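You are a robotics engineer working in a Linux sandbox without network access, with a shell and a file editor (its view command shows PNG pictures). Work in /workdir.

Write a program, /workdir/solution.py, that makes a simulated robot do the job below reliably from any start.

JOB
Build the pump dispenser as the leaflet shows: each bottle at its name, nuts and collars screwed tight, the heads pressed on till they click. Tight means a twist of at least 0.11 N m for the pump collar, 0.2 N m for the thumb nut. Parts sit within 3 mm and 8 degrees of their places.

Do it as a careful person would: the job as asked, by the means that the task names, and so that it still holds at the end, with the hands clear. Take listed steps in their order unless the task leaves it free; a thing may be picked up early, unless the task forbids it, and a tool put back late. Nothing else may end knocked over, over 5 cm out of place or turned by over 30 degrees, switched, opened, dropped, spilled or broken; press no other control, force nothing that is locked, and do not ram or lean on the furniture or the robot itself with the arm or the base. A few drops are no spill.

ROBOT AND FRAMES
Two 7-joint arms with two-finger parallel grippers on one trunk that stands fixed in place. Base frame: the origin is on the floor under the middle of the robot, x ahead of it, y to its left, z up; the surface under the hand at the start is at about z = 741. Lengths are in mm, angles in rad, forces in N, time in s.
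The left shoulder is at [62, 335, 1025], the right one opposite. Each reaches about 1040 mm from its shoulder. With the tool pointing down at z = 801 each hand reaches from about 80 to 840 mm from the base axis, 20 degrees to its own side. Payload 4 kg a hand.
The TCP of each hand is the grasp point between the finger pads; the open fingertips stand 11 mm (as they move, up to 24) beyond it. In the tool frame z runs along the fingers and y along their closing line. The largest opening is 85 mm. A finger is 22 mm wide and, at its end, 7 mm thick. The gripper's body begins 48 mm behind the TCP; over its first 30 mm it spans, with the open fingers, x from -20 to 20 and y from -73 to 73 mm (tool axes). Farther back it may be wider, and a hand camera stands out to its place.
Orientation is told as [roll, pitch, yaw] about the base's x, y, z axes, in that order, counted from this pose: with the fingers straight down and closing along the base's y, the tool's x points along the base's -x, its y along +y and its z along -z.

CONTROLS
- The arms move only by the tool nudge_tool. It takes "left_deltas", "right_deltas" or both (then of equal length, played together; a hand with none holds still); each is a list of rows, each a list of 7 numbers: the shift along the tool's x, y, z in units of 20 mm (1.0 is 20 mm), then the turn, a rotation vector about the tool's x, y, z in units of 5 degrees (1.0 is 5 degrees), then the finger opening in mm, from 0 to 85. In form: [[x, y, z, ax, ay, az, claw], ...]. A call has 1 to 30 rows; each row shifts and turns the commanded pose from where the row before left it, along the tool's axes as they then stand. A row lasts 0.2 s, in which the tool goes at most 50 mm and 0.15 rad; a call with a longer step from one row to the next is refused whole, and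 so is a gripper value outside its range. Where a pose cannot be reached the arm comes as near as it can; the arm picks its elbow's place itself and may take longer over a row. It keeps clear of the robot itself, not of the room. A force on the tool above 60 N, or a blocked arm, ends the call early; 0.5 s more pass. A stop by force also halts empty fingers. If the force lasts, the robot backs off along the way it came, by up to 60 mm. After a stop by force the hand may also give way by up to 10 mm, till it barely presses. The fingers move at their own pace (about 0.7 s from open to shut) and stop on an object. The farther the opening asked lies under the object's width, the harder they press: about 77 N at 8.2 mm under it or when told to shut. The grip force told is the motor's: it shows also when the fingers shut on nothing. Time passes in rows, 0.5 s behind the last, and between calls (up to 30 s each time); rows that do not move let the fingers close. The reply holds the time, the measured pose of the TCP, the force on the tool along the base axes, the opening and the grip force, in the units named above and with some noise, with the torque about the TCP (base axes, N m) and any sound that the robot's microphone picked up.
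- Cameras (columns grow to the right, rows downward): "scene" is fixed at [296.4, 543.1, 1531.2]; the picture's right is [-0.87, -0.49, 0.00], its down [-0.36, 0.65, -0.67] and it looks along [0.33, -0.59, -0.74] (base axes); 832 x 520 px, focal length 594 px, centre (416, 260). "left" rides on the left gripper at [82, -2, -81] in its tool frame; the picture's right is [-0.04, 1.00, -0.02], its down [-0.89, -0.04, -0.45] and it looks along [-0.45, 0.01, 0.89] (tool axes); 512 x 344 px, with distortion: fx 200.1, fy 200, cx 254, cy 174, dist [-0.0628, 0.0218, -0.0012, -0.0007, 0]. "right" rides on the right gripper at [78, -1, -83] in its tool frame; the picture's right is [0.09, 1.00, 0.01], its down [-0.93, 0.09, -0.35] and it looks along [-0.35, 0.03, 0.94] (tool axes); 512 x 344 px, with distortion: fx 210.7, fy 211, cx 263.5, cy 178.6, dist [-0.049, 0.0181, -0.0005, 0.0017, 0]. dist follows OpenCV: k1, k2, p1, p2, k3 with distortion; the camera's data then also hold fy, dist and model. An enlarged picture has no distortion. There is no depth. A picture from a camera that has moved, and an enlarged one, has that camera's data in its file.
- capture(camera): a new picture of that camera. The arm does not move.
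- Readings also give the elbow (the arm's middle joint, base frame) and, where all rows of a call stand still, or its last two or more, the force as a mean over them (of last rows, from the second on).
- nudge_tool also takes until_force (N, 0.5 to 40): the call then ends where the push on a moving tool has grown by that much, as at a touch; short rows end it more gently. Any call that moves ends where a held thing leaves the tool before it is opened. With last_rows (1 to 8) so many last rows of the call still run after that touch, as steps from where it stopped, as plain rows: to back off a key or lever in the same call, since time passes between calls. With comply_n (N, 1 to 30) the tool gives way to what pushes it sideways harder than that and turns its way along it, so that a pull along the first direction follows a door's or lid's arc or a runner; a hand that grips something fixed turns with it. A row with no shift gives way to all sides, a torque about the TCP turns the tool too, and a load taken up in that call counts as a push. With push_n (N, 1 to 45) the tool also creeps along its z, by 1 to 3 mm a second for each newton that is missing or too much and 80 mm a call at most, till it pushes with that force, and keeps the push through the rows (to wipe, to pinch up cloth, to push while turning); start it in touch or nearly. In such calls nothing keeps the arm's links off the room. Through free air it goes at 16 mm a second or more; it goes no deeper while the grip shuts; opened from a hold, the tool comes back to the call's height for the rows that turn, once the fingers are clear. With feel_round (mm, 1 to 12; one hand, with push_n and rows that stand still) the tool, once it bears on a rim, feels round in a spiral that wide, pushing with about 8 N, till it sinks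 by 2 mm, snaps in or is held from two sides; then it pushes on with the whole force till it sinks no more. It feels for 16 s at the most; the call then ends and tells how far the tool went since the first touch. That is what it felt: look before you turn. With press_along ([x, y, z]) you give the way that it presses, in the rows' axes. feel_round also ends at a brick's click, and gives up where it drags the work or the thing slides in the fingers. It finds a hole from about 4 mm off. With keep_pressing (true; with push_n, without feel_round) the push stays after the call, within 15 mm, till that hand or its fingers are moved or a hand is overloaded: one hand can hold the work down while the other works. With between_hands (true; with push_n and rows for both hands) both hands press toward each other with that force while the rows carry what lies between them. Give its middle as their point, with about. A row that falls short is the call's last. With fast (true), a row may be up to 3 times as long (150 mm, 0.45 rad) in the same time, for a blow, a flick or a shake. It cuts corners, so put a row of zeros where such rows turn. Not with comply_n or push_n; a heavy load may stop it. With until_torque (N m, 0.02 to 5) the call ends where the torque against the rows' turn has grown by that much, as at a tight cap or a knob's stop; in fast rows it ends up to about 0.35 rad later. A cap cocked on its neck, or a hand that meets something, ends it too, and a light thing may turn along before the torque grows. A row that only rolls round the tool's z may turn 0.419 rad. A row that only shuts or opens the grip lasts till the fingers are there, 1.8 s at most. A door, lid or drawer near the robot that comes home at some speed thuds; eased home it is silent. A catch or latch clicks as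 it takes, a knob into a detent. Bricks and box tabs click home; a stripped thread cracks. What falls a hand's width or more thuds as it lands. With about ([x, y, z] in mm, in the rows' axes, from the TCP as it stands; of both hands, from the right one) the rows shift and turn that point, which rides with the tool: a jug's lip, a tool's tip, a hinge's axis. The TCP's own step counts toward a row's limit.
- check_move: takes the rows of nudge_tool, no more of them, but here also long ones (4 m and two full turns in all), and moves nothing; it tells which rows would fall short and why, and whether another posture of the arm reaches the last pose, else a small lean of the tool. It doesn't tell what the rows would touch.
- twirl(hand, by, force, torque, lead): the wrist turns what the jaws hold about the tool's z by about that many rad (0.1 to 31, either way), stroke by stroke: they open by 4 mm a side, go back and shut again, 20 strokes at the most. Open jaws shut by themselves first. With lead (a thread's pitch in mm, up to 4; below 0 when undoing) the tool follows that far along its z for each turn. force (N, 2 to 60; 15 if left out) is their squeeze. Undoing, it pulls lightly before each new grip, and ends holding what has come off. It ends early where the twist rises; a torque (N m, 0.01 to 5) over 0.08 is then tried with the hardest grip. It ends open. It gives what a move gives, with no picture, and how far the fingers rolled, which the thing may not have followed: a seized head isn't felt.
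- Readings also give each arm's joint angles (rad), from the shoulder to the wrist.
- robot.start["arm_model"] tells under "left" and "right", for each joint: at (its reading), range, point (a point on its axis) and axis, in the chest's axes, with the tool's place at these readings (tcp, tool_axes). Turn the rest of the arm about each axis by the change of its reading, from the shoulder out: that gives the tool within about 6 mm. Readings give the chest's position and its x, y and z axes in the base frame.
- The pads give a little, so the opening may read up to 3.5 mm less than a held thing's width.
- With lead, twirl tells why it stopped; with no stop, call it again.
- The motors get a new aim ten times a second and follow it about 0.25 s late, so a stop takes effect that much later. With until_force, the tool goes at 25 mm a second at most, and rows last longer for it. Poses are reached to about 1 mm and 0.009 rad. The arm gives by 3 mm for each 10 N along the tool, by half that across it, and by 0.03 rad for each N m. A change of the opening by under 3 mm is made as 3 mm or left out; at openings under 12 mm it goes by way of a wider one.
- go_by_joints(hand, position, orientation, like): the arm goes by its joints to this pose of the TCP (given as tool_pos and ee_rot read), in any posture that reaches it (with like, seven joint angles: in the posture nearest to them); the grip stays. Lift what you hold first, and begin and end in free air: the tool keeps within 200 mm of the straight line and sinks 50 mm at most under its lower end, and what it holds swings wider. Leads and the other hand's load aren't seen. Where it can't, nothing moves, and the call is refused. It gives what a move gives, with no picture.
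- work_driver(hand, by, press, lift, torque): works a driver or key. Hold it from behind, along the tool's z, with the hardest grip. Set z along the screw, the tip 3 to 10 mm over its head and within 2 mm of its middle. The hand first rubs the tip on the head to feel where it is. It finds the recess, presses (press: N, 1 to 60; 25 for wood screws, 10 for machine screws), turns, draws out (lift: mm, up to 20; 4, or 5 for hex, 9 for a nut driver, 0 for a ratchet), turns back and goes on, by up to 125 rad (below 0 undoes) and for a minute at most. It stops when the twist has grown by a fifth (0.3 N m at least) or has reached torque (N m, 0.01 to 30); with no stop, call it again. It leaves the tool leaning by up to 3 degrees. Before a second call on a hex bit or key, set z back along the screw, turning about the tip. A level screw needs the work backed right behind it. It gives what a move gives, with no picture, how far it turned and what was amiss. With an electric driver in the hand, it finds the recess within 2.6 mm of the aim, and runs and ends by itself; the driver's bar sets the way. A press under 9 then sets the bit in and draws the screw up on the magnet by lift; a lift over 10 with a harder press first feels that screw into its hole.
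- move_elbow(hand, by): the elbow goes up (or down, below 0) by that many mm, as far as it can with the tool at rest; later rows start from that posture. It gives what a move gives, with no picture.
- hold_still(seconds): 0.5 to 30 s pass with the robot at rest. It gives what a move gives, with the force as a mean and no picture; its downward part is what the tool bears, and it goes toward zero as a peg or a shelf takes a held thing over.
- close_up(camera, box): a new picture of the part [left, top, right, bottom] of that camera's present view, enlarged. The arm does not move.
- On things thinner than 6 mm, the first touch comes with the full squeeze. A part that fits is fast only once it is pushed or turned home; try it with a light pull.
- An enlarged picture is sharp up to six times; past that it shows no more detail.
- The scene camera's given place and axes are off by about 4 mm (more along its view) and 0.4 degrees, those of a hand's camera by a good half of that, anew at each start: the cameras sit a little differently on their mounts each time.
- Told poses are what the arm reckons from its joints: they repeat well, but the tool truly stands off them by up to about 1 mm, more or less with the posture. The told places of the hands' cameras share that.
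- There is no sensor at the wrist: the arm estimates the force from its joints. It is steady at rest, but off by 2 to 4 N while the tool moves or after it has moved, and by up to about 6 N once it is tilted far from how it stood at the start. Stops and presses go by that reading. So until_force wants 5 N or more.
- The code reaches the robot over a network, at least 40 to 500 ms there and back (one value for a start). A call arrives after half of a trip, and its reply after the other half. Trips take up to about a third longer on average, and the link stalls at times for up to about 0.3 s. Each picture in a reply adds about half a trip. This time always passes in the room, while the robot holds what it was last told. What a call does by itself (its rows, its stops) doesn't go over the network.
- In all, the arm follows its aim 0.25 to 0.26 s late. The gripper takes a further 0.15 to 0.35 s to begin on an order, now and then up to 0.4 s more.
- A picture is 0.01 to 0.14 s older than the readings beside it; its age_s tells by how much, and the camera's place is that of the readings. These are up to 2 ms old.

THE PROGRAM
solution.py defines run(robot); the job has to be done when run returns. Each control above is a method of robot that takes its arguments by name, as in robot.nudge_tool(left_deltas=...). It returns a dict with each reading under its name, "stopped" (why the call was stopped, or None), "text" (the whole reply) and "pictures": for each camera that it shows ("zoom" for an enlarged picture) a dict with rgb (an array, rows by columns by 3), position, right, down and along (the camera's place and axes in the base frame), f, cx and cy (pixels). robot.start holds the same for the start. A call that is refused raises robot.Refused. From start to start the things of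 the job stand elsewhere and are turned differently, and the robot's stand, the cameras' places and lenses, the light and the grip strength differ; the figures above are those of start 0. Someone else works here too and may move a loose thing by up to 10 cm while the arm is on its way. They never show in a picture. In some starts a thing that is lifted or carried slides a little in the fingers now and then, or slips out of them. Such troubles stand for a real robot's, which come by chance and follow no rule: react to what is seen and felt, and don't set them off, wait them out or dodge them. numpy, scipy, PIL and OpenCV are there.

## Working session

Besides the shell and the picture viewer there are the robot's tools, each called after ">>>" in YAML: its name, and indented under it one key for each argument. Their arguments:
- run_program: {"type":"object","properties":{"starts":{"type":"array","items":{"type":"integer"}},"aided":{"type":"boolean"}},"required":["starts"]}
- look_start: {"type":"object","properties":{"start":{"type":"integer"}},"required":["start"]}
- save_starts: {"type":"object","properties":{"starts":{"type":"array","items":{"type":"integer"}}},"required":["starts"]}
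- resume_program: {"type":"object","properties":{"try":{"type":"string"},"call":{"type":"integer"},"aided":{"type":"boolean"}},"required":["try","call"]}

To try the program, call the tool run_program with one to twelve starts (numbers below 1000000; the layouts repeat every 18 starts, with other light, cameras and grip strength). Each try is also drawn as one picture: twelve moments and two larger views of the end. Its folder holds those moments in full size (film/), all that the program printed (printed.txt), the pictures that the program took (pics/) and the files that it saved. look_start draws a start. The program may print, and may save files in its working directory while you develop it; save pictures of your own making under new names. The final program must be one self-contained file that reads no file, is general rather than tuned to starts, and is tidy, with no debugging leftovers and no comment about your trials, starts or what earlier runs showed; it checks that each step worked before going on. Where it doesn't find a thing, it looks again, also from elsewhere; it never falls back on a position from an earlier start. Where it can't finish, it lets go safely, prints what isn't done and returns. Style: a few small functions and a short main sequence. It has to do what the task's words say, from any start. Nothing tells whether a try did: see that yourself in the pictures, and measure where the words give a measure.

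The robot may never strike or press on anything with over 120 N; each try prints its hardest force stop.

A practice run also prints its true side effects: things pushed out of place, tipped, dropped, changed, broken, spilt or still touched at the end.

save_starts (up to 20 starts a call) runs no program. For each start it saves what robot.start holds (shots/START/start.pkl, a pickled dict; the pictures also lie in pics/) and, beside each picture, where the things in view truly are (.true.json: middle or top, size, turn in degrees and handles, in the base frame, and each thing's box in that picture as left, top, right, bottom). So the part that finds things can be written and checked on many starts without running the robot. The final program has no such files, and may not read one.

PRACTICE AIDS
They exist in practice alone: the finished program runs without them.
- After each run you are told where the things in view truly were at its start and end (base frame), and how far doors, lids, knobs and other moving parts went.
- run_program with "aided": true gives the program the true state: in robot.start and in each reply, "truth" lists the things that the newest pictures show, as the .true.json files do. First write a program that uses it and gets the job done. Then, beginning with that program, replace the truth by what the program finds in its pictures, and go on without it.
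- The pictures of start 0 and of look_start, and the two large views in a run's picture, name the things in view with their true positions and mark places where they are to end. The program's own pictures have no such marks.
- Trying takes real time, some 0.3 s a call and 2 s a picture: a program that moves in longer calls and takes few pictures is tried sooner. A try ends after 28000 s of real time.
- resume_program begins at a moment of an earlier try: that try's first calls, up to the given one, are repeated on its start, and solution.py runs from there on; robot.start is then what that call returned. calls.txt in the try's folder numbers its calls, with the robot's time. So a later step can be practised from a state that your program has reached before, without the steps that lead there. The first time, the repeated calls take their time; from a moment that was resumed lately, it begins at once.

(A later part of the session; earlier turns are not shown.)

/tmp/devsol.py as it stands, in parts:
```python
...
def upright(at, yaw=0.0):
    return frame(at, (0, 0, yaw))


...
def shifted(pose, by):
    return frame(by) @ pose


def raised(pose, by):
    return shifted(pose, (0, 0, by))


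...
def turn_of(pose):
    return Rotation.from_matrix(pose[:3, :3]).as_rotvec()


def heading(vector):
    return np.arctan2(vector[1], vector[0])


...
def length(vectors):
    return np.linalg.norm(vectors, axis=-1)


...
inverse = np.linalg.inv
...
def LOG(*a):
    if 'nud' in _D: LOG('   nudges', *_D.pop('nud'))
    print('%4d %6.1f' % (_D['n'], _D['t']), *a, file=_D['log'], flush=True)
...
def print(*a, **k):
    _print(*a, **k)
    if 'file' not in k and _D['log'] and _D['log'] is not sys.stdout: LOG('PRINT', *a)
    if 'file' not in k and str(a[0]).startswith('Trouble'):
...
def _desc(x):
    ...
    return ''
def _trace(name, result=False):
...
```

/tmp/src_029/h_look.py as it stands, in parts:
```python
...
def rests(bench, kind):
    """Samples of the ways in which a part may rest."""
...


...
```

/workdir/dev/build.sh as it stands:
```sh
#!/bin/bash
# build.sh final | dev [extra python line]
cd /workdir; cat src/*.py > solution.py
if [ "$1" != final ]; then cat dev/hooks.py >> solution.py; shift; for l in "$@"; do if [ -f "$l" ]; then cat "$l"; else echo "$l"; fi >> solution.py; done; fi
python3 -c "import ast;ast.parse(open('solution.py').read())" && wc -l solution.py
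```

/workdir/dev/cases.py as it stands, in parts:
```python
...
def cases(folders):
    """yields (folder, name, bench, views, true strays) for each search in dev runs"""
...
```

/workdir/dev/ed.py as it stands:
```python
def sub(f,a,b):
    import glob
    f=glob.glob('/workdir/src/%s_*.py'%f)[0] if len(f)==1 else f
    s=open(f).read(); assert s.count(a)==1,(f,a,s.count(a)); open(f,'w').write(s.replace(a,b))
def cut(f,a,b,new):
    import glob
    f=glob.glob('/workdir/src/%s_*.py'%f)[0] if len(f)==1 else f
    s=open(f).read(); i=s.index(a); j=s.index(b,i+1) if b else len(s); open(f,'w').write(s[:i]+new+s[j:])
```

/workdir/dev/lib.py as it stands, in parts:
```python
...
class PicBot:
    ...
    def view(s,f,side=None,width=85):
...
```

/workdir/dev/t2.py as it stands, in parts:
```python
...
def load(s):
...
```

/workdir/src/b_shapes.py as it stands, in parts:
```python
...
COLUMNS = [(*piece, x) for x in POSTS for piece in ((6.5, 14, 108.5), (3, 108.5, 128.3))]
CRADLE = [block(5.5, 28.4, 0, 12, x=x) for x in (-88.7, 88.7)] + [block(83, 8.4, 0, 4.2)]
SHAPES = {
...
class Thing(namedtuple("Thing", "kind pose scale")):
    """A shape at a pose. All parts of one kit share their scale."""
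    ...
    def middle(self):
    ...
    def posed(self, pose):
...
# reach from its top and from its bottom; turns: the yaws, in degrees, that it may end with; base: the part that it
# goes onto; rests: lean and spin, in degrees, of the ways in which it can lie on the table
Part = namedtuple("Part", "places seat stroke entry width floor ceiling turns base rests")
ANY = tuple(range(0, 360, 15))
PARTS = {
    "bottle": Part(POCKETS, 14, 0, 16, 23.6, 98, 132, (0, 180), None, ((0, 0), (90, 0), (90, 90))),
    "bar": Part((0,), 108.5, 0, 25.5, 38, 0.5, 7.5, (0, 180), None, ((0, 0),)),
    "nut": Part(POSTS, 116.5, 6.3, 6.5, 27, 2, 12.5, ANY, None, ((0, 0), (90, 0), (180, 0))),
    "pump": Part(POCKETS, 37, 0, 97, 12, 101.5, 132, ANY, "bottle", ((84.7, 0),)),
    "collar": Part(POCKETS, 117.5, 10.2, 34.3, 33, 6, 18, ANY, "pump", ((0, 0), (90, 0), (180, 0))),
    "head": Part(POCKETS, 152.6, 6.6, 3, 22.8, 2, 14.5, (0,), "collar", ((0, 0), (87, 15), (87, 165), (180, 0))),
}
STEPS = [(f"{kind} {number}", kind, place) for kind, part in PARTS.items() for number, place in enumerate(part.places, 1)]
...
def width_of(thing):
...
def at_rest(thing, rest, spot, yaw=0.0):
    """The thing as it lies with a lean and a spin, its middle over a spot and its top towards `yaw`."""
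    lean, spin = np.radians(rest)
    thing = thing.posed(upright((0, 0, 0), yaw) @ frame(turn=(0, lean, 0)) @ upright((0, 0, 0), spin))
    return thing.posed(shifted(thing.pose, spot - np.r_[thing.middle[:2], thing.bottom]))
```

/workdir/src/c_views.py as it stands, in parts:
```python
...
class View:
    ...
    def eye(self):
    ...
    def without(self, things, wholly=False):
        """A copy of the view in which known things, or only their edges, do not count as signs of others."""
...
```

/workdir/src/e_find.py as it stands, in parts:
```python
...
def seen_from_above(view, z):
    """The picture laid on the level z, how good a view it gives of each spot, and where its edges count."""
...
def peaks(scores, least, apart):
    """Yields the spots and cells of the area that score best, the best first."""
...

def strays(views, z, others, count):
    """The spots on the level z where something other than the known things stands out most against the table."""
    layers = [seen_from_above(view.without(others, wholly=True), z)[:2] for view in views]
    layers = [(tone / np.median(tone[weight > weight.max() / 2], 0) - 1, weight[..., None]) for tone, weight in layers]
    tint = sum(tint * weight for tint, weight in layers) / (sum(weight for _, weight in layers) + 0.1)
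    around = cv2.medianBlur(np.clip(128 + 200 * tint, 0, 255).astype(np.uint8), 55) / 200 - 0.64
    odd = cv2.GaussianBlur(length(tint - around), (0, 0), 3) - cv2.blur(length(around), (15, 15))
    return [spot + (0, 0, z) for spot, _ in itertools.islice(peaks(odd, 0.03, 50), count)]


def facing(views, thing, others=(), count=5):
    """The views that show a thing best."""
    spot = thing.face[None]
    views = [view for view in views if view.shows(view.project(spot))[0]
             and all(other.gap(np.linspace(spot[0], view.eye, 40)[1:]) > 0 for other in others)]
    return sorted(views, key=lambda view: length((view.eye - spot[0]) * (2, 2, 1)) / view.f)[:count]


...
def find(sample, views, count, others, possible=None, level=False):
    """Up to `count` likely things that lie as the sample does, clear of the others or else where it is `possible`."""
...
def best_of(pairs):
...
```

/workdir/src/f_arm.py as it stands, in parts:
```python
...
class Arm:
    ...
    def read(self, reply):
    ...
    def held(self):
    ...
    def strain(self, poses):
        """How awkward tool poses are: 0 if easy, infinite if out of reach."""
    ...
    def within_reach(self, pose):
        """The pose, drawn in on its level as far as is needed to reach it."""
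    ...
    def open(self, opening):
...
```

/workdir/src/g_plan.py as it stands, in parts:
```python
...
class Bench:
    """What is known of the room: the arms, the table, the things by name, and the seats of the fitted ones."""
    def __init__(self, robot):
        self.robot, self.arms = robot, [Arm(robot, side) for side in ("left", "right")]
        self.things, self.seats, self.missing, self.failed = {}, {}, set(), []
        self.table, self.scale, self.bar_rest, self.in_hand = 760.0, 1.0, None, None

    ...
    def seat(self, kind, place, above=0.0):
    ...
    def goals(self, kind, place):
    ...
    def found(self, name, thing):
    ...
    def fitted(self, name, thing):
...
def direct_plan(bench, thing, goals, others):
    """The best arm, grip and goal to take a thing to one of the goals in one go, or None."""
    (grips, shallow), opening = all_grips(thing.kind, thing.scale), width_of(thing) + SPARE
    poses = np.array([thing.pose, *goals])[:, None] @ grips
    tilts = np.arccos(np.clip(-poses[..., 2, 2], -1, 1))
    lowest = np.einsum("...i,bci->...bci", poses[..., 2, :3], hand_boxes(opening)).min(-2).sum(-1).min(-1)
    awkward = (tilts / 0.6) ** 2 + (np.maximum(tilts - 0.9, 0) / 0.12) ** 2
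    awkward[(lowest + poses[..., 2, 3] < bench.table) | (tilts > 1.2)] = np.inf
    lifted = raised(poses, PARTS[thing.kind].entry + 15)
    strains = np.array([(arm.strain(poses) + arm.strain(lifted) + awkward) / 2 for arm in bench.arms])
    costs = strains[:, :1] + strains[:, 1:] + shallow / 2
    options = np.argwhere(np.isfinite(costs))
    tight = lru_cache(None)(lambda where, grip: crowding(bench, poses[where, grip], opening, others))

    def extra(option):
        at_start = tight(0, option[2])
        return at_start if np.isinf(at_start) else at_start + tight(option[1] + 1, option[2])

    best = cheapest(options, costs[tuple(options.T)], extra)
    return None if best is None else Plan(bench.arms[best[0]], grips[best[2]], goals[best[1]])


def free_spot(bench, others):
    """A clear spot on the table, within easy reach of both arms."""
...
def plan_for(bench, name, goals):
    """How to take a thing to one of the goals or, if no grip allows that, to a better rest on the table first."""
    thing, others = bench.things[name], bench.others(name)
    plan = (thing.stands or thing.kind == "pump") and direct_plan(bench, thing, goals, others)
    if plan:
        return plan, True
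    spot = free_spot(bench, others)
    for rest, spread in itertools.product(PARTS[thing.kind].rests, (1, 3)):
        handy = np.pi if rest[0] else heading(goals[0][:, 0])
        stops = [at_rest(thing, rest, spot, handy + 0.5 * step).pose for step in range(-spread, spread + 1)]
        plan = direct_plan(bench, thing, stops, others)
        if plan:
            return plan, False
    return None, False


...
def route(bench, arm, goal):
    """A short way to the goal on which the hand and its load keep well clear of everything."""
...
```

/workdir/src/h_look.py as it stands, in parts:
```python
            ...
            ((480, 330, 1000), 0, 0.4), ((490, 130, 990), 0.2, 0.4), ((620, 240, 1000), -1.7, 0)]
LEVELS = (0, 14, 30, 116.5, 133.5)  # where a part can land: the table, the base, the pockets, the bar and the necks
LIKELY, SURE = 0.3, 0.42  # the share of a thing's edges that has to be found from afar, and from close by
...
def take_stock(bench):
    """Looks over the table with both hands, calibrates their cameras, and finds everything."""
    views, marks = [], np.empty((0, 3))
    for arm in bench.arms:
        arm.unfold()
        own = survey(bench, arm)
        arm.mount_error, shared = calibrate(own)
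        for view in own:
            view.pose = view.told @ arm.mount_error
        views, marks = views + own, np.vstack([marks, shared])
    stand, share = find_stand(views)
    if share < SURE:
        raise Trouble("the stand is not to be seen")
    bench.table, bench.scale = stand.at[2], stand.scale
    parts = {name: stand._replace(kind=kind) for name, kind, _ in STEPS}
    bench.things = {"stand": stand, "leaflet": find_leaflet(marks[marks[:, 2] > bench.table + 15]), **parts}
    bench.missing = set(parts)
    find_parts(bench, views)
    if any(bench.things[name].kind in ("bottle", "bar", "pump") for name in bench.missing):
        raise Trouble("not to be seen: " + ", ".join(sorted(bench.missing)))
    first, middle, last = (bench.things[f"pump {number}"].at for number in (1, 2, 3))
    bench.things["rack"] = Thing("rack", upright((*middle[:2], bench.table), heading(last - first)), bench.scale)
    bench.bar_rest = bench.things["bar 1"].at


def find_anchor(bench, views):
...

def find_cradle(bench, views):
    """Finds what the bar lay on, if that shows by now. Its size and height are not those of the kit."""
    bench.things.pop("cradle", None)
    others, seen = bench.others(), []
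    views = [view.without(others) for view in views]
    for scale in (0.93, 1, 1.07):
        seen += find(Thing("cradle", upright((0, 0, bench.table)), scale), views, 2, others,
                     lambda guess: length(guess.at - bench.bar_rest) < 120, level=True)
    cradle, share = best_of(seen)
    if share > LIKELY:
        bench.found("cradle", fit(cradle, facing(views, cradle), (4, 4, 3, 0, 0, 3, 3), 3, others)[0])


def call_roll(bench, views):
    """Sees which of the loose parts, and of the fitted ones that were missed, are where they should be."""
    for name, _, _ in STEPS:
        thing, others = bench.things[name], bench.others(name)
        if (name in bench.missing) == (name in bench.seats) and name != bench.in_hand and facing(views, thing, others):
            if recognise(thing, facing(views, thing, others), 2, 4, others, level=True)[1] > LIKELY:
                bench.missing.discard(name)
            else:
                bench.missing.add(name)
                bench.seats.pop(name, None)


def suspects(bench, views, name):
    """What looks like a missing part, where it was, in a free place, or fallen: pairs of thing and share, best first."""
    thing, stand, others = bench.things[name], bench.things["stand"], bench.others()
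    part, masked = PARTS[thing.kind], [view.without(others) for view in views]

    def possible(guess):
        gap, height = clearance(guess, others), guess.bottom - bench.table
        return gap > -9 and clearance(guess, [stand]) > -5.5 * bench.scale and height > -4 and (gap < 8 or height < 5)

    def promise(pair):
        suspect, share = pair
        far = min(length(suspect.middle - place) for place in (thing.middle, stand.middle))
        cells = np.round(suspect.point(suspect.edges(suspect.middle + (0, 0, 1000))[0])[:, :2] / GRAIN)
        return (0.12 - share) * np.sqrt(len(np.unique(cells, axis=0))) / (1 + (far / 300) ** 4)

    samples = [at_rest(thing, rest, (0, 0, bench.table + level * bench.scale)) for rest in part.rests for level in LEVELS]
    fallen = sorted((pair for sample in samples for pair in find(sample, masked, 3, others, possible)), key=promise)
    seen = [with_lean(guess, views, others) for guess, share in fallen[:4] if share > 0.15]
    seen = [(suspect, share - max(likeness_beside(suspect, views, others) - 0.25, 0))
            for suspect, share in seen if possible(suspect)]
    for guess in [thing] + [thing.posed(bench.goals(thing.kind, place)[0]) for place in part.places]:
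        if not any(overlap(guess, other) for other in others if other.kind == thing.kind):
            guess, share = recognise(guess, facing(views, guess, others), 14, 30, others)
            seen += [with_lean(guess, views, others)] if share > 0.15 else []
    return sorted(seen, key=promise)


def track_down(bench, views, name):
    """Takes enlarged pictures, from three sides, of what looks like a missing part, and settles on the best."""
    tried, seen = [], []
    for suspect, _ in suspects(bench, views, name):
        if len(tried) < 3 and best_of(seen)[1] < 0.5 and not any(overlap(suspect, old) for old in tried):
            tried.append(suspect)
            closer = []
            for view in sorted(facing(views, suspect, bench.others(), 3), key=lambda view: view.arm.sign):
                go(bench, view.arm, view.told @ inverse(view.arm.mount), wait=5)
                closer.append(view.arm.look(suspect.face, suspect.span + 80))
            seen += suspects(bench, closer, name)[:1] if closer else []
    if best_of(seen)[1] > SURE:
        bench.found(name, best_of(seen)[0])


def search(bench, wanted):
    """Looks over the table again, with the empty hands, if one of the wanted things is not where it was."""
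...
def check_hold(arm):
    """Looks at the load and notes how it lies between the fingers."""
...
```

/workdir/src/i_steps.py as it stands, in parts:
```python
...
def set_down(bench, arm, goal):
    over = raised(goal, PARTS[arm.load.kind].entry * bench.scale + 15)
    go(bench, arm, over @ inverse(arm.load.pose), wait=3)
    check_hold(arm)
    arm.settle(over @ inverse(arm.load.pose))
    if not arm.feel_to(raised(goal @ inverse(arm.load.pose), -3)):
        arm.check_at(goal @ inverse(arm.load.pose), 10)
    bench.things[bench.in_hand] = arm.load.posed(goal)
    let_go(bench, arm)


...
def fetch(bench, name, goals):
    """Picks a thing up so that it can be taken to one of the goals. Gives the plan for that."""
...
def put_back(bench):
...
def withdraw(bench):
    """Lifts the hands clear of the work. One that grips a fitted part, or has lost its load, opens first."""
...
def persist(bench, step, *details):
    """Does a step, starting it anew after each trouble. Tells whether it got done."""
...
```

```bash
cd /workdir && python3 - <<'EOF'
exec(open('dev/ed.py').read())
cut('h','def find_cradle(','def call_roll(','''def find_cradle(bench, views):
    """Finds what the bar lay on, if that shows by now. Its size does not go with the kit's."""
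    bench.things.pop("cradle", None)
    others, seen = bench.others(), []
    views = [view.without(others) for view in views]
    for scale in np.arange(0.92, 1.1, 0.03):
        seen += find(Thing("cradle", upright((0, 0, bench.table)), scale), views, 2, others,
                     lambda guess: length(guess.at - bench.bar_rest) < 120, level=True)
    if best_of(seen)[1] > LIKELY:
        bench.found("cradle", best_of(seen)[0])


''')
sub('b','28.4, 0, 12, x=x','28.4, 0, 13, x=x')
EOF
cat > /tmp/d.py <<'EOF'
exec(open('/workdir/dev/lib.py').read())
C=pickle.load(open('/workdir/data/stray.pkl','rb'))
def dev(m):
    tint=m['tint']/(m['W'][...,None]+.1); around=cv2.medianBlur(np.clip(128+200*tint,0,255).astype('u1'),55)/200-.64
    return cv2.GaussianBlur(length(tint-around),(0,0),3)
def plain(m): return cv2.GaussianBlur(length(m['tint']/(m['W'][...,None]+.1)),(0,0),3)
def grad(m): return cv2.GaussianBlur(m['grad']/(m['W']+.1),(0,0),4)
def fgrad(m):
    t=m['tint']/(m['W'][...,None]+.1)
    return cv2.GaussianBlur(length(t-cv2.blur(t,(9,9))),(0,0),4)
dil=lambda a,n=7:cv2.dilate(a,np.ones((n,n)))
V={'dev':lambda a,b:dev(b),'dev-0':lambda a,b:dev(b)-dil(dev(a)),'plain-0':lambda a,b:plain(b)-dil(plain(a)),'grad':lambda a,b:grad(b),'grad-0':lambda a,b:grad(b)-dil(grad(a)),'grad-0n':lambda a,b:grad(b)-grad(a),'grad/0':lambda a,b:grad(b)/(dil(grad(a))+.03)}
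for k,f in V.items():
    r=[]
    for name,m0,m,true in C:
        s=f(m0,m).astype('f4'); s0=s.copy(); P=[(s0[c],any(length(p[:2]-t['centre'][:2])<max(t['size'])/2+15 for t in true)) for p,c in itertools.islice(peaks(s,0,50),12)]
        rank=next((i for i,p in enumerate(P) if p[1]),12); r.append('%d(%.1f)'%(rank,P[min(rank,11)][0]/next(p[0] for p in P if not p[1])))
    print(k,*r)
print([c[0].split(' ',1)[1] for c in C])
EOF
python3 /tmp/d.py
```

```text
dev 1(1.0) 2(0.5) 2(0.6) 3(0.8) 2(1.0) 3(0.6) 0(2.2) 0(2.4) 0(2.5) 1(0.9) 1(1.0) 1(0.8) 2(0.9) 0(1.9) 0(2.1) 0(1.3) 1(0.8) 1(0.9) 0(2.4) 2(0.9) 0(1.2) 0(1.3) 0(1.8) 1(0.8) 1(1.0) 0(1.2) 2(0.8) 0(1.6)
dev-0 0(1.3) 0(1.1) 0(1.6) 12(0.3) 0(1.3) 6(0.6) 0(4.0) 0(4.5) 0(3.1) 0(1.2) 0(1.2) 0(1.5) 3(0.8) 0(1.4) 0(4.0) 0(1.7) 0(1.3) 0(1.1) 0(4.1) 1(0.8) 0(2.1) 0(1.8) 0(2.2) 0(1.7) 0(1.9) 0(1.2) 0(1.4) 0(3.9)
plain-0 0(1.3) 0(1.1) 0(1.3) 12(0.3) 0(1.2) 6(0.4) 0(4.0) 0(4.5) 0(3.7) 0(1.1) 0(1.3) 0(1.2) 3(0.7) 0(1.4) 0(2.2) 0(1.8) 1(0.9) 2(0.8) 0(3.2) 1(0.9) 0(1.3) 0(1.3) 0(1.8) 0(1.5) 0(2.1) 0(2.4) 0(2.7) 0(3.8)
grad 0(1.1) 2(0.9) 0(1.0) 12(0.6) 0(1.2) 12(0.5) 0(1.0) 0(1.1) 2(0.8) 0(1.4) 0(1.2) 0(1.2) 12(0.3) 0(1.6) 0(2.6) 0(1.6) 2(0.6) 0(1.1) 1(1.0) 0(1.0) 0(1.4) 1(0.7) 1(0.9) 1(0.9) 2(0.8) 2(0.6) 2(0.7) 2(0.8)
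grad-0 0(2.9) 0(2.2) 0(2.8) 12(0.3) 0(2.8) 7(0.5) 0(2.4) 0(3.5) 0(1.5) 0(3.1) 0(2.5) 0(2.5) 12(0.3) 0(5.3) 0(4.6) 0(5.6) 0(1.9) 0(3.0) 0(2.2) 0(1.4) 0(5.1) 0(1.5) 0(2.8) 0(1.7) 0(2.0) 0(1.2) 0(1.3) 0(2.5)
grad-0n 0(2.4) 0(1.6) 0(2.7) 12(0.4) 0(1.7) 6(0.4) 0(1.6) 0(3.4) 0(1.3) 0(2.0) 0(2.5) 0(2.3) 12(0.4) 0(5.2) 0(4.4) 0(4.9) 0(1.6) 0(3.1) 0(1.8) 0(1.3) 0(4.9) 0(1.6) 0(2.8) 0(1.5) 0(1.7) 0(1.1) 0(1.3) 0(2.0)
grad/0 0(2.7) 0(1.9) 0(2.4) 12(0.4) 0(2.8) 7(0.7) 0(2.2) 0(2.8) 0(1.7) 0(3.2) 0(1.9) 0(2.0) 12(0.5) 0(3.4) 0(3.7) 0(4.5) 0(2.2) 0(2.2) 0(2.1) 0(1.3) 0(3.8) 0(1.3) 0(3.3) 0(2.0) 0(2.0) 0(1.2) 0(1.5) 0(2.1)
['head', 'head', 'head', 'pump 1', 'pump 2', 'pump 3', 'collar 1', 'collar 2', 'collar 3', 'head 1', 'head 2', 'head 3', 'pump 1', 'pump 1', 'pump 2', 'pump 3', 'head 3', 'head 3', 'collar 3', 'head 1', 'nut 2', 'nut 2', 'nut 1', 'head 2', 'nut 1', 'nut 1', 'bottle 3', 'collar 3']
```

```bash
cd /workdir && python3 - <<'EOF'
exec(open('dev/ed.py').read())
cut('e','def strays(','def facing(','''def clutter(views, table, known):
    """For each spot on the table, how much there is to see round it, apart from the known things."""
    layers = [seen_from_above(view.without(known, wholly=True), table + 8) for view in views]
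    slopes = sum(length(np.dstack(np.gradient(tone, axis=(0, 1)))) * weight for tone, weight, _ in layers)
    return cv2.GaussianBlur(slopes / (sum(weight for _, weight, _ in layers) + 0.1), (0, 0), 4)


''')
sub('h','''    bench.bar_rest = bench.things["bar 1"].at
''','''    bench.bar_rest = bench.things["bar 1"].at
    bench.clutter = cv2.dilate(clutter(views, bench.table, bench.others()), np.ones((7, 7)))
''')
sub('g','''        self.table, self.scale, self.bar_rest, self.in_hand = 760.0, 1.0, None, None''','''        self.table, self.scale, self.bar_rest, self.clutter, self.in_hand = 760.0, 1.0, None, None, None''')
cut('h','def track_down(','''        if len(tried) < 3''','''def leads(bench, views, name):
    """Guesses at a missing part: what looks like it, and what is new on the table."""
    thing, alike = bench.things[name], [suspect for suspect, _ in suspects(bench, views, name)]
    news = itertools.islice(peaks(clutter(views, bench.table, bench.others()) - bench.clutter, 0.1, 50), 2)
    strays = [at_rest(thing, PARTS[thing.kind].rests[-1], spot + (0, 0, bench.table)) for spot, _ in news]
    return alike[:1] + strays + alike[1:]


def track_down(bench, views, name):
    """Takes enlarged pictures, from three sides, of what may be a missing part, and settles on the best."""
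    tried, seen = [], []
    for suspect in leads(bench, views, name):
''')
sub('h','if len(tried) < 3 and','if len(tried) < 4 and')
EOF
cat > dev/x_drop2.py <<'EOF'
# dev only: small parts fall again and again while they are carried; nothing is fitted
MAX_TROUBLES = 999
DROPS = ['head 1', 'head 2', 'head 3'] * 4
_trace('leads'); _leads = leads
def leads(*a):
    r = _leads(*a); LOG('   leads', *[_desc(t) + ' |' for t in r[:4]]); return r
def _drop(bench, arm, name, kind, place, rng):
    goal = raised(bench.goals(kind, place)[0] @ inverse(arm.load.pose), -40 * (kind == 'head'))
    goal = shifted(arm.pose, (goal - arm.pose)[:3, 3] + (-110, 0, 0))
    poses = route(bench, arm, arm.within_reach(goal)); n = max(1, int(rng.uniform(.1, 1.) * len(poses)) - 1)
    steps = [inverse(a) @ b for a, b in zip([arm.pose] + poses, poses)] + [np.eye(4)] * 4
    rows = [np.r_[s[:3, 3] / 20, np.degrees(turn_of(s)) / 5, 0 if i < n else width_of(arm.load) + 8].tolist() for i, s in enumerate(steps)][:min(n + 4, 30)]
    arm.read(arm.robot.nudge_tool(**{arm.side + '_deltas': rows})); LOG('DROP', name, n, len(poses), arm.pose[:3, 3])
    arm.claw = width_of(arm.load) + 8; withdraw(bench)
def _run(robot):
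    rng = np.random.default_rng(int(robot.start['left_tool_pos'][0] * 10)); t0 = time.time()
    bench = Bench(robot); persist(bench, take_stock); lost = set(); bench.things['hand0'] = bench.things['rack']
    del bench.things['hand0']
    for name in DROPS:
        if name in lost or time.time() - t0 > 3000: continue
        _, kind, place = next(s for s in STEPS if s[0] == name)
        for phase in ('first', 'again'):
            for attempt in range(4):
                try:
                    if attempt: withdraw(bench)
                    search(bench, {name}); put_back(bench)
                    if phase == 'again': LOG('FOUND', _desc(bench.things[name]))
                    plan = fetch(bench, name, bench.goals(kind, place))
                    if phase == 'first': _drop(bench, plan.arm, name, kind, place, rng)
                    else:
                        check_hold(plan.arm); LOG('DONE', name, attempt)
                        set_down(bench, plan.arm, upright(free_spot(bench, bench.others()), plan.arm.held.yaw) if 0 else bench.things[name].pose)
                    break
                except (Trouble, ValueError, robot.Refused) as e:
                    LOG('Trouble', e)
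                    if 'not to be seen' in str(e) and attempt: attempt = 3
                if attempt == 3:
                    LOG('GAVE UP', name); withdraw(bench); put_back(bench); lost.add(name)
                    for n in list(bench.missing): bench.found(n, bench.things[n])
                    break
            if name in lost: break
    persist(bench, park)
EOF
dev/build.sh dev dev/x_drop2.py
```

```text
1970 solution.py
```

>>> run_program:
  starts: [1011,1005]
  aided: true

```text
start 1011: the program ran to its end; ended at 1855 s after 907 calls; force stops 0; side effects: none; picture: runs/049_start1011/film.png
truly, at the start (base frame, mm): dispenser stand middle [720.0, -82.0, 804.0], turned -100.0 degrees; shampoo refill bottle middle [647.0, 239.0, 799.0], turned -68.0 degrees; dip tube pump middle [765.0, -317.0, 815.0], turned 87.0 degrees; conditioner refill bottle middle [741.0, 176.0, 799.0], turned 75.0 degrees; dip tube pump middle [766.0, -368.0, 815.0], turned 14.0 degrees; body wash refill bottle middle [816.0, 130.0, 799.0], turned 91.0 degrees; dip tube pump middle [767.0, -419.0, 815.0], turned -177.0 degrees; locking bar middle [532.0, 168.0, 751.0], turned -90.0 degrees; pump collar middle [680.0, 124.0, 747.0], turned -61.0 degrees; pump head middle [520.0, -368.0, 744.0], turned -100.0 degrees; pump collar middle [680.0, -275.0, 747.0], turned -107.0 degrees; pump head middle [519.0, -314.0, 744.0], turned -72.0 degrees; pump collar middle [675.0, -406.0, 747.0], turned -95.0 degrees; pump head middle [642.0, 37.0, 744.0], turned 88.0 degrees; thumb nut middle [486.0, -113.0, 743.0], turned -84.0 degrees; thumb nut middle [581.0, -201.0, 743.0], turned -87.0 degrees
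truly, at the end (base frame, mm): dispenser stand middle [720.0, -82.0, 804.0], turned -100.0 degrees; shampoo refill bottle middle [647.0, 239.0, 799.0], turned -68.0 degrees; dip tube pump middle [765.0, -317.0, 815.0], turned 87.0 degrees; conditioner refill bottle middle [741.0, 176.0, 799.0], turned 75.0 degrees; dip tube pump middle [766.0, -368.0, 815.0], turned 14.0 degrees; body wash refill bottle middle [816.0, 130.0, 799.0], turned 91.0 degrees; dip tube pump middle [767.0, -419.0, 815.0], turned -177.0 degrees; locking bar middle [532.0, 168.0, 751.0], turned -90.0 degrees; pump collar middle [680.0, 124.0, 747.0], turned -61.0 degrees; pump head middle [436.0, 1.0, 745.0], turned -133.0 degrees; pump collar middle [680.0, -275.0, 747.0], turned -107.0 degrees; pump head middle [575.0, -48.0, 745.0], turned -76.0 degrees; pump collar middle [675.0, -406.0, 747.0], turned -95.0 degrees; pump head middle [614.0, 46.0, 744.0], turned -122.0 degrees; thumb nut middle [486.0, -113.0, 743.0], turned -84.0 degrees; thumb nut middle [581.0, -201.0, 743.0], turned -87.0 degrees

start 1005: the program ran to its end; ended at 2734 s after 1082 calls; force stops 0; side effects: none; picture: runs/049_start1005/film.png
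truly, at the start (base frame, mm): dispenser stand middle [716.0, -114.0, 799.0], turned -123.0 degrees; shampoo refill bottle middle [838.0, 254.0, 795.0], turned -137.0 degrees; dip tube pump middle [752.0, -370.0, 808.0], turned 170.0 degrees; conditioner refill bottle middle [831.0, 55.0, 795.0], turned -85.0 degrees; dip tube pump middle [748.0, -414.0, 808.0], turned 28.0 degrees; body wash refill bottle middle [738.0, 237.0, 795.0], turned -73.0 degrees; dip tube pump middle [744.0, -458.0, 808.0], turned 99.0 degrees; locking bar middle [504.0, 84.0, 755.0], turned -130.0 degrees; pump collar middle [543.0, -165.0, 749.0], turned -107.0 degrees; pump head middle [556.0, -286.0, 747.0], turned -126.0 degrees; pump collar middle [692.0, 54.0, 749.0], turned -97.0 degrees; pump head middle [752.0, -297.0, 747.0], turned -169.0 degrees; pump collar middle [694.0, -317.0, 749.0], turned -94.0 degrees; pump head middle [654.0, -442.0, 747.0], turned -120.0 degrees; thumb nut middle [469.0, -272.0, 746.0], turned -152.0 degrees; thumb nut middle [713.0, 125.0, 746.0], turned -143.0 degrees
truly, at the end (base frame, mm): dispenser stand middle [716.0, -114.0, 799.0], turned -123.0 degrees; shampoo refill bottle middle [838.0, 254.0, 795.0], turned -137.0 degrees; dip tube pump middle [752.0, -370.0, 808.0], turned 170.0 degrees; conditioner refill bottle middle [831.0, 55.0, 795.0], turned -85.0 degrees; dip tube pump middle [748.0, -414.0, 808.0], turned 28.0 degrees; body wash refill bottle middle [738.0, 237.0, 795.0], turned -73.0 degrees; dip tube pump middle [744.0, -458.0, 808.0], turned 99.0 degrees; locking bar middle [504.0, 84.0, 755.0], turned -130.0 degrees; pump collar middle [543.0, -165.0, 749.0], turned -107.0 degrees; pump head middle [495.0, -70.0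, 747.0], turned -78.0 degrees; pump collar middle [692.0, 54.0, 749.0], turned -97.0 degrees; pump head middle [596.0, -69.0, 747.0], turned -46.0 degrees; pump collar middle [694.0, -317.0, 749.0], turned -94.0 degrees; pump head middle [740.0, -381.0, 754.0], turned -97.0 degrees; thumb nut middle [469.0, -272.0, 746.0], turned -152.0 degrees; thumb nut middle [713.0, 125.0, 746.0], turned -143.0 degrees
```

```bash
cd /workdir; for d in 049_start1011 049_start1005; do echo $d; grep -E "DROP|TRUTH|FOUND|DONE|GAVE|Trouble|RAKE|END" runs/$d/log.txt | cut -c1-150; done
```

```text
049_start1011
  52  137.9 DROP head 1 1 5 [608.8 -14.1 894. ]
  56  145.0 TRUTH pump head [614.0, 46.0, 744.0] yaw -122.0 tilt 180
  98  257.6 FOUND head@[603.2  54.  744.9] y-123.4 l180.0
 103  301.2 Trouble the fingers met something on their way to the head 1
 104  302.7 FOUND head@[603.5  53.1 744.9] y-124.1 l180.0
 109  316.1 Trouble the fingers met something on their way to the head 1
 110  317.9 FOUND head@[603.5  52.6 744.9] y-123.3 l180.0
 117  339.6 Trouble the fingers met something on their way to the head 1
 118  341.3 FOUND head@[603.6  53.6 744.9] y-122.2 l180.0
 122  351.7 Trouble the fingers met something on their way to the head 1
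 122  351.7 GAVE UP head 1
 134  372.6 DROP head 2 1 9 [ 578.2 -169.9  850.3]
 139  384.1 TRUTH pump head [598.0, -225.0, 744.0] yaw -59.0 tilt 180
 180  490.0 FOUND head@[ 586.4 -232.8  744.9] y-59.3 l180.0
 192  544.9 Trouble the head is no longer held
 197  555.6 TRUTH pump head [500.0, -390.0, 744.0] yaw -77.0 tilt 180
 261  803.3 FOUND head@[ 487.  -393.9  744.9] y-77.1 l180.0
 345  964.6 Trouble the head 2 cannot be turned the right way
 346  966.2 FOUND head@[580.  -60.  748.9] y-151.4 l87.0
 425 1072.0 Trouble the head 2 cannot be turned the right way
 426 1073.4 FOUND head@[580.  -60.  748.9] y-151.4 l87.0
 507 1182.1 Trouble the head 2 cannot be turned the right way
 507 1182.1 GAVE UP head 2
 519 1201.0 DROP head 3 5 9 [ 599.4 -144.1  890. ]
 524 1212.5 TRUTH pump head [632.0, -137.0, 744.0] yaw -35.0 tilt 180
 571 1362.2 FOUND head@[ 624.7 -147.4  744.9] y-34.1 l180.0
 654 1514.3 Trouble the head 3 cannot be turned the right way
 655 1515.8 FOUND head@[430.  -10.  748.9] y151.4 l87.0
 738 1626.0 Trouble the head 3 cannot be turned the right way
 739 1627.6 FOUND head@[430.  -10.  748.9] y151.4 l87.0
 818 1733.0 Trouble the head 3 cannot be turned the right way
 819 1734.7 FOUND head@[430.  -10.  748.9] y151.4 l87.0
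 903 1847.0 Trouble the head 3 cannot be turned the right way
 903 1847.0 GAVE UP head 3
 907 1855.1 END real 1891
049_start1005
  54  141.6 DROP head 1 1 9 [ 605.5 -147.8  841.5]
  58  149.3 TRUTH pump head [557.0, -196.0, 747.0] yaw -114.0 tilt 0
  99  256.9 FOUND head@[ 567.8 -201.1  738.8] y-113.9 l0.0
 111  302.5 DONE head 1 0
 129  335.3 DROP head 2 8 15 [ 601.9 -114.3  897.3]
 134  346.9 TRUTH pump head [637.0, -283.0, 747.0] yaw -174.0 tilt 180
 175  454.4 FOUND head@[ 635.9 -272.8  746.2] y-174.7 l180.0
 188  508.2 Trouble the left hand does not get to where it should
 200  540.6 FOUND head@[ 636.3 -272.5  746.2] y-177.6 l180.0
 284  668.2 Trouble the head 2 cannot be turned the right way
 285  669.9 FOUND head@[590.  -60.  749.6] y-151.4 l87.0
 367  781.0 Trouble the head 2 cannot be turned the right way
 368  782.5 FOUND head@[590.  -60.  749.6] y-151.4 l87.0
 444  885.8 Trouble the head 2 cannot be turned the right way
 444  885.8 GAVE UP head 2
 456  904.3 DROP head 3 1 10 [ 612.1 -289.3  833.6]
 461  915.1 TRUTH pump head [740.0, -381.0, 754.0] yaw -97.0 tilt 180
 516 1110.6 FOUND head@[ 687.  -230.4  763.1] y144.4 l76.9
 524 1147.3 Trouble the head is no longer held
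 587 1376.8 Trouble not to be seen: head 3
 587 1376.8 GAVE UP head 3
 595 1421.0 Trouble the head is no longer held
 599 1428.7 TRUTH pump head [480.0, -246.0, 747.0] yaw -101.0 tilt 0
 679 1748.4 DROP head 1 4 9 [631.7 -68.5 873.3]
 683 1756.9 TRUTH pump head [664.0, -77.0, 747.0] yaw -6.0 tilt 180
 748 2009.6 FOUND head@[663.8 -89.2 746.2] y-6.6 l180.0
 818 2138.6 TRUTH pump head [483.0, -77.0, 747.0] yaw 12.0 tilt 180
 831 2157.7 Trouble the head 1 cannot be turned the right way
 832 2159.3 FOUND head@[500.  -80.  749.6] y-151.4 l87.0
 839 2169.3 Trouble the head is no longer held
 911 2451.7 FOUND head@[490.9 -81.3 746.2] y31.8 l180.0
 992 2608.9 Trouble the head 1 cannot be turned the right way
 993 2610.7 FOUND head@[500.  -80.  749.6] y-151.4 l87.0
1078 2726.3 Trouble the head 1 cannot be turned the right way
1078 2726.3 GAVE UP head 1
1082 2734.1 END real 2861
```

```bash
cd /workdir && awk '$1>=571 && $1<=640' runs/049_start1011/log.txt | cut -c1-170; echo; awk '$1>=98 && $1<=110' runs/049_start1011/log.txt | cut -c1-170; echo;  awk '$1>=180 && $1<=197' runs/049_start1011/log.txt | cut -c1-170; echo; awk '$1>=175 && $1<=200' runs/049_start1005/log.txt | cut -c1-200
```

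```text
 571 1362.2    suspects 28s head@[581.1 -59.3 749.2] y-149.5 l85.3 0.52 | head@[581.1 -59.4 749.3] y-149.5 l85.2 0.51 | head@[584.1 -61.7 736.5] y-136.0 l0.0 0.39 |
 571 1362.2 FOUND head@[ 624.7 -147.4  744.9] y-34.1 l180.0
 571 1362.2 PICK_UP head 3 right side-15 tilt142
 573 1396.3    see head@[ 624.  -147.1  744.9] y-27.0 l180.0 moved [-0.7  0.3  0. ] 7.0 share 0.55
 575 1400.1    feel False off [ 0.1 -0.4 -0.6] push 1.3
 578 1404.1    shut 21.7 at [ 611.1 -144.6  766.4] roll 0.6
 581 1407.3 SET_DOWN right
 583 1412.5    hand head shift [0.9 0.2 0. ] turn [ 0.  -0.   4.9] share 0.75
 583 1412.5       true in tool [  3.  -12.6   8.8] yaw 3 tilt 87
 586 1417.2    feel True off [-0.2 -0.2  7.6] push 4.7
 588 1420.0 PICK_UP head 3 left side165 tilt-105
 591 1429.9    see head@[431.7 -11.6 747.4] y152.7 l82.9 moved [ 1.8 -1.4 -2. ] -12.0 share 0.74
 593 1433.8    feel False off [0.  0.3 0. ] push 1.6
 594 1435.2    shut 23.9 at [443.6 -17.7 766.8] roll -0.2
 597 1438.2 SET_DOWN left
 599 1439.9    hand head shift [-0.6  0.3  0. ] turn [-0.   0.   3.9] share 0.45
 599 1439.9       true in tool [  0.6 -13.5  10.1] yaw 32 tilt 96
 602 1445.0    feel True off [-0.4 -0.3  3.2] push 1.6
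 604 1448.0 PICK_UP head 3 left side165 tilt-105
 606 1449.9    see head@[432.  -11.1 747.7] y154.0 l82.8 moved [ 2.2 -0.7 -1.8] -10.7 share 0.74
 608 1453.8    feel False off [-0.  -1.   0.1] push 0.9
 611 1458.0    shut 23.9 at [444.2 -17.9 766.9] roll -0.2
 614 1461.2 SET_DOWN left
 616 1462.8    hand head shift [ 0.1  1.  -0. ] turn [-0.   0.   1.6] share 0.47
 616 1462.8       true in tool [  1.  -12.4  10.2] yaw 34 tilt 96
 618 1466.6    feel True off [ 0.8 -0.3  3.8] push 3.2
 620 1469.5 PICK_UP head 3 left side165 tilt-105
 622 1471.5    see head@[432.5 -11.3 747.5] y154.5 l82.8 moved [ 2.7 -0.9 -2. ] -9.8 share 0.70
 624 1475.4    feel False off [ 1.4 -0.2  0.7] push 1.5
 627 1479.4    shut 23.9 at [444.2 -17.6 767.2] roll -0.2
 630 1482.5 SET_DOWN left
 632 1484.2    hand head shift [-1.2  0.5  0. ] turn [ 0.  -0.   2.8] share 0.57
 632 1484.2       true in tool [  0.3 -13.   10. ] yaw 29 tilt 95
 635 1489.3    feel True off [0.7 0.5 2.8] push 2.2
 637 1492.0 PICK_UP head 3 left side165 tilt-105
 639 1494.0    see head@[431.5 -10.7 747.4] y152.7 l82.9 moved [ 1.5 -0.5 -2.1] -12.8 share 0.73

  98  257.6    suspects 28s head@[603.2  54.  744.9] y-123.4 l180.0 0.53 | head@[603.2  53.9 744.9] y-123.2 l180.0 0.53 | head@[631.1  51.4 736.5] y121.8 l0.0 0.17 |
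  98  257.6 FOUND head@[603.2  54.  744.9] y-123.4 l180.0
  98  257.6 PICK_UP head 1 left side15 tilt-128
 100  289.9    see head@[603.5  53.1 744.9] y-124.1 l180.0 moved [ 0.2 -0.8  0. ] -0.7 share 0.61
 103  301.2    feel True off [-0.3  0.1  5.7] push 0.0
 103  301.2 Trouble the fingers met something on their way to the head 1
 103  301.2 WITHDRAW
 104  302.7 FOUND head@[603.5  53.1 744.9] y-124.1 l180.0
 104  302.7 PICK_UP head 1 left side-165 tilt142
 107  312.4    see head@[603.5  52.6 744.9] y-123.3 l180.0 moved [ 0.1 -0.6  0. ] 0.8 share 0.50
 109  316.1    feel False off [-0.1 -0.3  4.7] push 6.9
 109  316.1 Trouble the fingers met something on their way to the head 1
 109  316.1 WITHDRAW
 110  317.9 FOUND head@[603.5  52.6 744.9] y-123.3 l180.0
 110  317.9 PICK_UP head 1 left side15 tilt-128

 180  490.0    see head@[ 529.3 -323.7  736.5] y-85.8 l0.0 moved [ -2. -14.   0.] -12.5 share 0.00
 180  490.0    suspects 31s head@[ 586.4 -232.8  744.9] y-59.3 l180.0 0.54 | head@[ 586.5 -233.4  753.6] y-69.6 l173.7 0.46 | head@[ 587.4 -236.8  736.5] y127.6 l0.0 0.45
 180  490.0 FOUND head@[ 586.4 -232.8  744.9] y-59.3 l180.0
 180  490.0 PICK_UP head 2 right side15 tilt-120
 182  524.7    see head@[ 587.1 -233.2  744.9] y-59.4 l180.0 moved [ 0.7 -0.4  0. ] -0.1 share 0.63
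 185  535.5    feel False off [-0.  -1.  -0.3] push 1.7
 188  539.3    shut 22.8 at [ 592.2 -249.7  760.9] roll 1.9
 191  542.6 SET_DOWN right
 192  544.9    ! nudge_tool stopped in row 8 (right hand): the held thing left the tool; the commanded pose is now the measured one ['heard: thud']
 192  544.9 Trouble the head is no longer held
 192  544.9 WITHDRAW
 194  547.8 SURVEY left
 197  555.6 TRUTH pump head [500.0, -390.0, 744.0] yaw -77.0 tilt 180

 175  454.4    suspects 24s head@[ 635.9 -272.8  746.2] y-174.7 l180.0 0.58 | head@[ 635.9 -272.8  746.2] y-174.7 l180.0 0.58 |
 175  454.4 FOUND head@[ 635.9 -272.8  746.2] y-174.7 l180.0
 175  454.4 PICK_UP head 2 left side15 tilt-128
 178  488.1    see head@[ 636.3 -272.5  746.2] y-177.6 l180.0 moved [0.4 0.3 0. ] -3.0 share 0.64
 180  492.1    feel False off [-0.5  0.3  0.1] push 0.3
 183  496.2    shut 19.2 at [ 619.8 -269.3  766.3] roll -1.8
 186  499.5 SET_DOWN left
 188  508.2    ! nudge_tool None ['left hand out of reach, approached as far as the arm can: row 2 (row 2: joint 7 at its end (1 is at the should']
 188  508.2 Trouble the left hand does not get to where it should
 188  508.2 WITHDRAW
 189  509.9 SET_DOWN left
 191  517.9    ! UNFOLD left [-1.34, 0.742, -1.682, 1.695, 0.738, 1.557, -0.394]
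 195  532.5    hand head shift [-0.4  0.1 -0. ] turn [ 0.  -0.  -1.7] share 0.52
 195  532.5       true in tool [ -0.4 -11.9   7.1] yaw 3 tilt 180
 198  537.4    feel False off [ 0.1 -1.1  3.4] push 5.4
 200  540.6 FOUND head@[ 636.3 -272.5  746.2] y-177.6 l180.0
 200  540.6 PICK_UP head 2 left side15 tilt-128
```

```bash
cd /workdir && ls runs/049_start1011/dbg | awk -F_ '$1>=571 && $1<=625' | sed 's#^#runs/049_start1011/dbg/#' > /tmp/l; ls runs/049_start1011/dbg/010[0-1]* >> /tmp/l; python3 dev/mont.py /tmp/a.png 4 0.75 $(cat /tmp/l)
```

```text
(no output)
```

View /tmp/a.png

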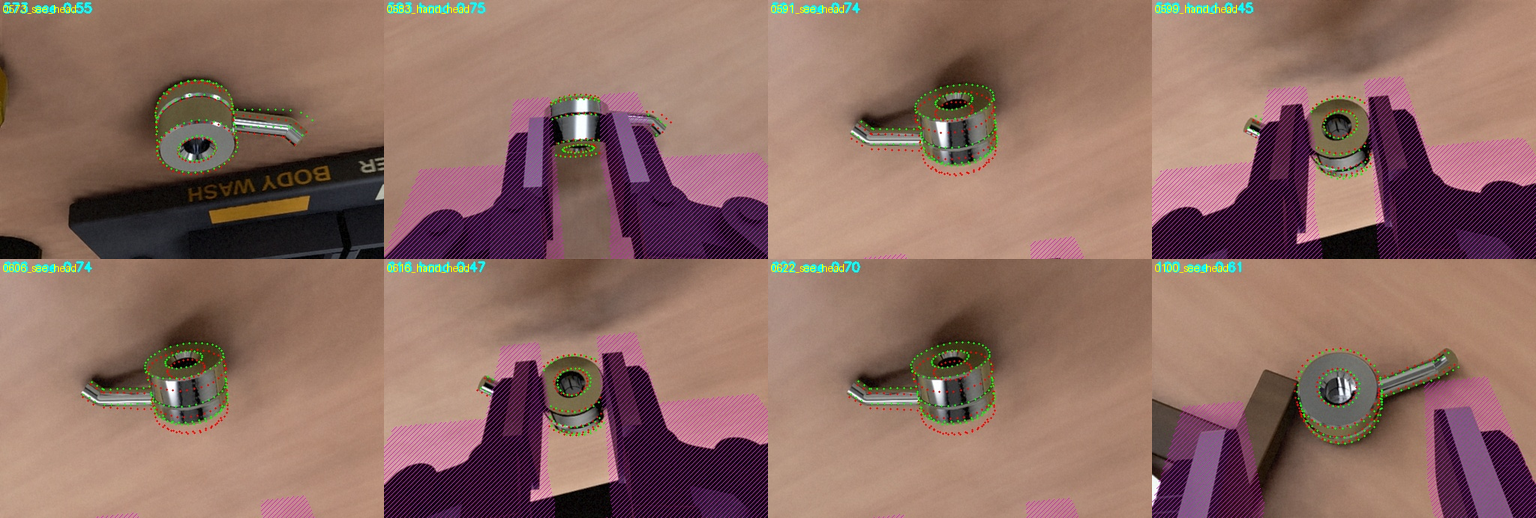

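```bash
cd /workdir; python3 - <<'EOF'
exec(open('dev/ed.py').read())
sub('b','''# goes onto; rests: lean and spin, in degrees, of the ways in which it can lie on the table
''','''# goes onto; rests: lean and spin, in degrees, of the ways in which it can be laid on the table, the best first
''')
sub('b','''ANY = tuple(range(0, 360, 15))
''','''ANY, ON_NOZZLE = tuple(range(0, 360, 15)), (75, 90)
''')
sub('b','''"collar", ((0, 0), (87, 15), (87, 165), (180, 0))),''','''"collar",
                 ((0, 0), ON_NOZZLE, (180, 0), (87, 15), (87, 165))),''')
sub('b','''    return thing.posed(shifted(thing.pose, spot - np.r_[thing.middle[:2], thing.bottom]))
''','''    return thing.posed(shifted(thing.pose, spot - np.r_[thing.middle[:2], thing.bottom]))


def once_free(thing):
    """A thing as it lies after it was let go: a head that stood on its nozzle falls onto its foot."""
    if thing.kind != "head" or thing.pose[2, 1] < 0.9:
        return thing
    top = thing.pose[:3, 2]
    return at_rest(thing, (0, 90), (*(thing.middle - 18 * top)[:2], thing.bottom), heading(top))
''')
sub('g','PARTS[thing.kind].rests, (1, 3))','PARTS[thing.kind].rests, (1, 3, 6))')
sub('h','''    samples = [at_rest(thing, rest, (0, 0, bench.table + level * bench.scale)) for rest in part.rests for level in LEVELS]
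''','''    samples = [at_rest(thing, rest, (0, 0, bench.table + level * bench.scale))
               for rest in part.rests if rest != ON_NOZZLE for level in LEVELS]
''')
sub('h','''LEVELS = (0, 14, 30, 116.5, 133.5)  # where a part can land: the table, the base, the pockets, the bar and the necks''','''LEVELS = (0, 6, 14, 30, 116.5, 133.5)  # where a part can land: table, rack's foot, base, pockets, bar and necks''')
sub('i','''    bench.things[bench.in_hand] = arm.load.posed(goal)
''','''    bench.things[bench.in_hand] = once_free(arm.load.posed(goal))
''')
EOF
cat > /tmp/c.py <<'EOF'
exec(open('/workdir/dev/cases.py').read())
d,name,b,views,true=next(cases('049_start1011')); b.missing=set()
for n,k,p in STEPS[:-3]: b.fitted(n,b.things[n].posed(b.seat(k,p)))
rng=np.random.default_rng(0)
for i in range(8):
    rest=[(180,0),(180,0),(87,15),(87,165)][i%4]; b.things[name]=at_rest(b.things[name],rest,(rng.uniform(330,620),rng.uniform(-250,400),b.table),rng.uniform(-3,3)); t0=time.time(); s=''
    for k in range(5):
        th=b.things[name]; plan,direct=plan_for(b,name,b.goals('head',0))
        if not plan: s+='NONE'; break
        tl=lambda p:np.degrees(np.arccos(-p[2,2]))
        s+='%s l%.0f %s t%.0f,%.0f s%.1f,%.1f> '%(th.middle[:2].astype(int),np.degrees(th.lean),plan.arm.side,tl(th.pose@plan.grip),tl(plan.goal@plan.grip),plan.arm.strain(th.pose@plan.grip),plan.arm.strain(plan.goal@plan.grip))
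        if direct: s+='OK'; break
        b.things[name]=once_free(th.posed(plan.goal))
    print(s,'%.0fs'%(time.time()-t0),flush=True)
EOF
python3 /tmp/c.py
```

```text
[514 -74] l180 right t60,45 s1.1,0.1> [521 -17] l0 right t7,8 s0.5,0.0> OK 1s
[334 278] l180 left t60,45 s1.3,0.2> [535   8] l0 right t8,8 s0.0,0.1> OK 0s
[505 224] l87 left t19,58 s0.0,0.9> [535  -8] l0 right t8,8 s0.1,0.0> OK 0s
[601 280] l87 left t16,59 s0.0,0.1> [535  -8] l0 right t8,8 s0.1,0.0> OK 0s
[ 578 -228] l180 left t60,45 s3.2,0.2> [535   8] l0 right t8,8 s0.0,0.1> OK 0s
[380 311] l180 left t60,47 s1.5,0.0> [535   8] l0 right t8,8 s0.0,0.1> OK 0s
[416  24] l87 right t16,59 s0.3,0.1> [535   8] l0 right t8,8 s0.0,0.1> OK 1s
[366 185] l87 left t16,59 s0.5,0.1> [535  -8] l0 right t8,8 s0.1,0.0> OK 1s
```

```bash
cd /workdir && python3 - <<'EOF'
exec(open('dev/ed.py').read())
sub('g','| (tilts > 1.2)] = np.inf','| (tilts > 1.2) | (abs(poses[..., 2, 1]) > 0.55)] = np.inf')
EOF
sed -i 's/tl(th.pose@plan.grip),tl(plan.goal@plan.grip),plan.arm.strain(th.pose@plan.grip),plan.arm.strain(plan.goal@plan.grip))/&+"y%.2f "%(plan.goal@plan.grip)[2,1]/' /tmp/c.py; python3 /tmp/c.py
```

```text
[514 -74] l180 right t60,45 s1.1,0.1> y-0.00 [521 -17] l0 right t7,8 s0.5,0.0> y0.00 OK 1s
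[334 278] l180 left t60,45 s1.3,0.2> y-0.00 [535   8] l0 right t8,8 s0.0,0.1> y0.00 OK 0s
[505 224] l87 right t41,52 s0.3,1.9> y0.00 [520   0] l180 left t60,47 s1.0,0.0> y0.25 [535   8] l0 right t8,8 s0.0,0.1> y0.00 OK 1s
[601 280] l87 left t33,60 s0.7,0.9> y0.00 [520   0] l180 right t38,67 s0.1,1.3> y0.00 [521 -17] l0 right t7,8 s0.5,0.0> y0.00 OK 1s
[ 578 -228] l180 left t60,45 s3.2,0.2> y-0.00 [535   8] l0 right t8,8 s0.0,0.1> y0.00 OK 0s
[380 311] l180 left t60,47 s1.5,0.0> y0.25 [535   8] l0 right t8,8 s0.0,0.1> y0.00 OK 0s
[416  24] l87 left t41,52 s0.0,1.0> y0.00 [520   0] l180 right t60,47 s1.1,0.1> y0.25 [521  17] l0 right t8,8 s0.3,0.1> y0.00 OK 1s
[366 185] l87 left t56,38 s1.5,0.4> y0.00 [520   0] l180 right t60,47 s1.1,0.1> y0.25 [521  17] l0 right t8,8 s0.3,0.1> y0.00 OK 1s
```

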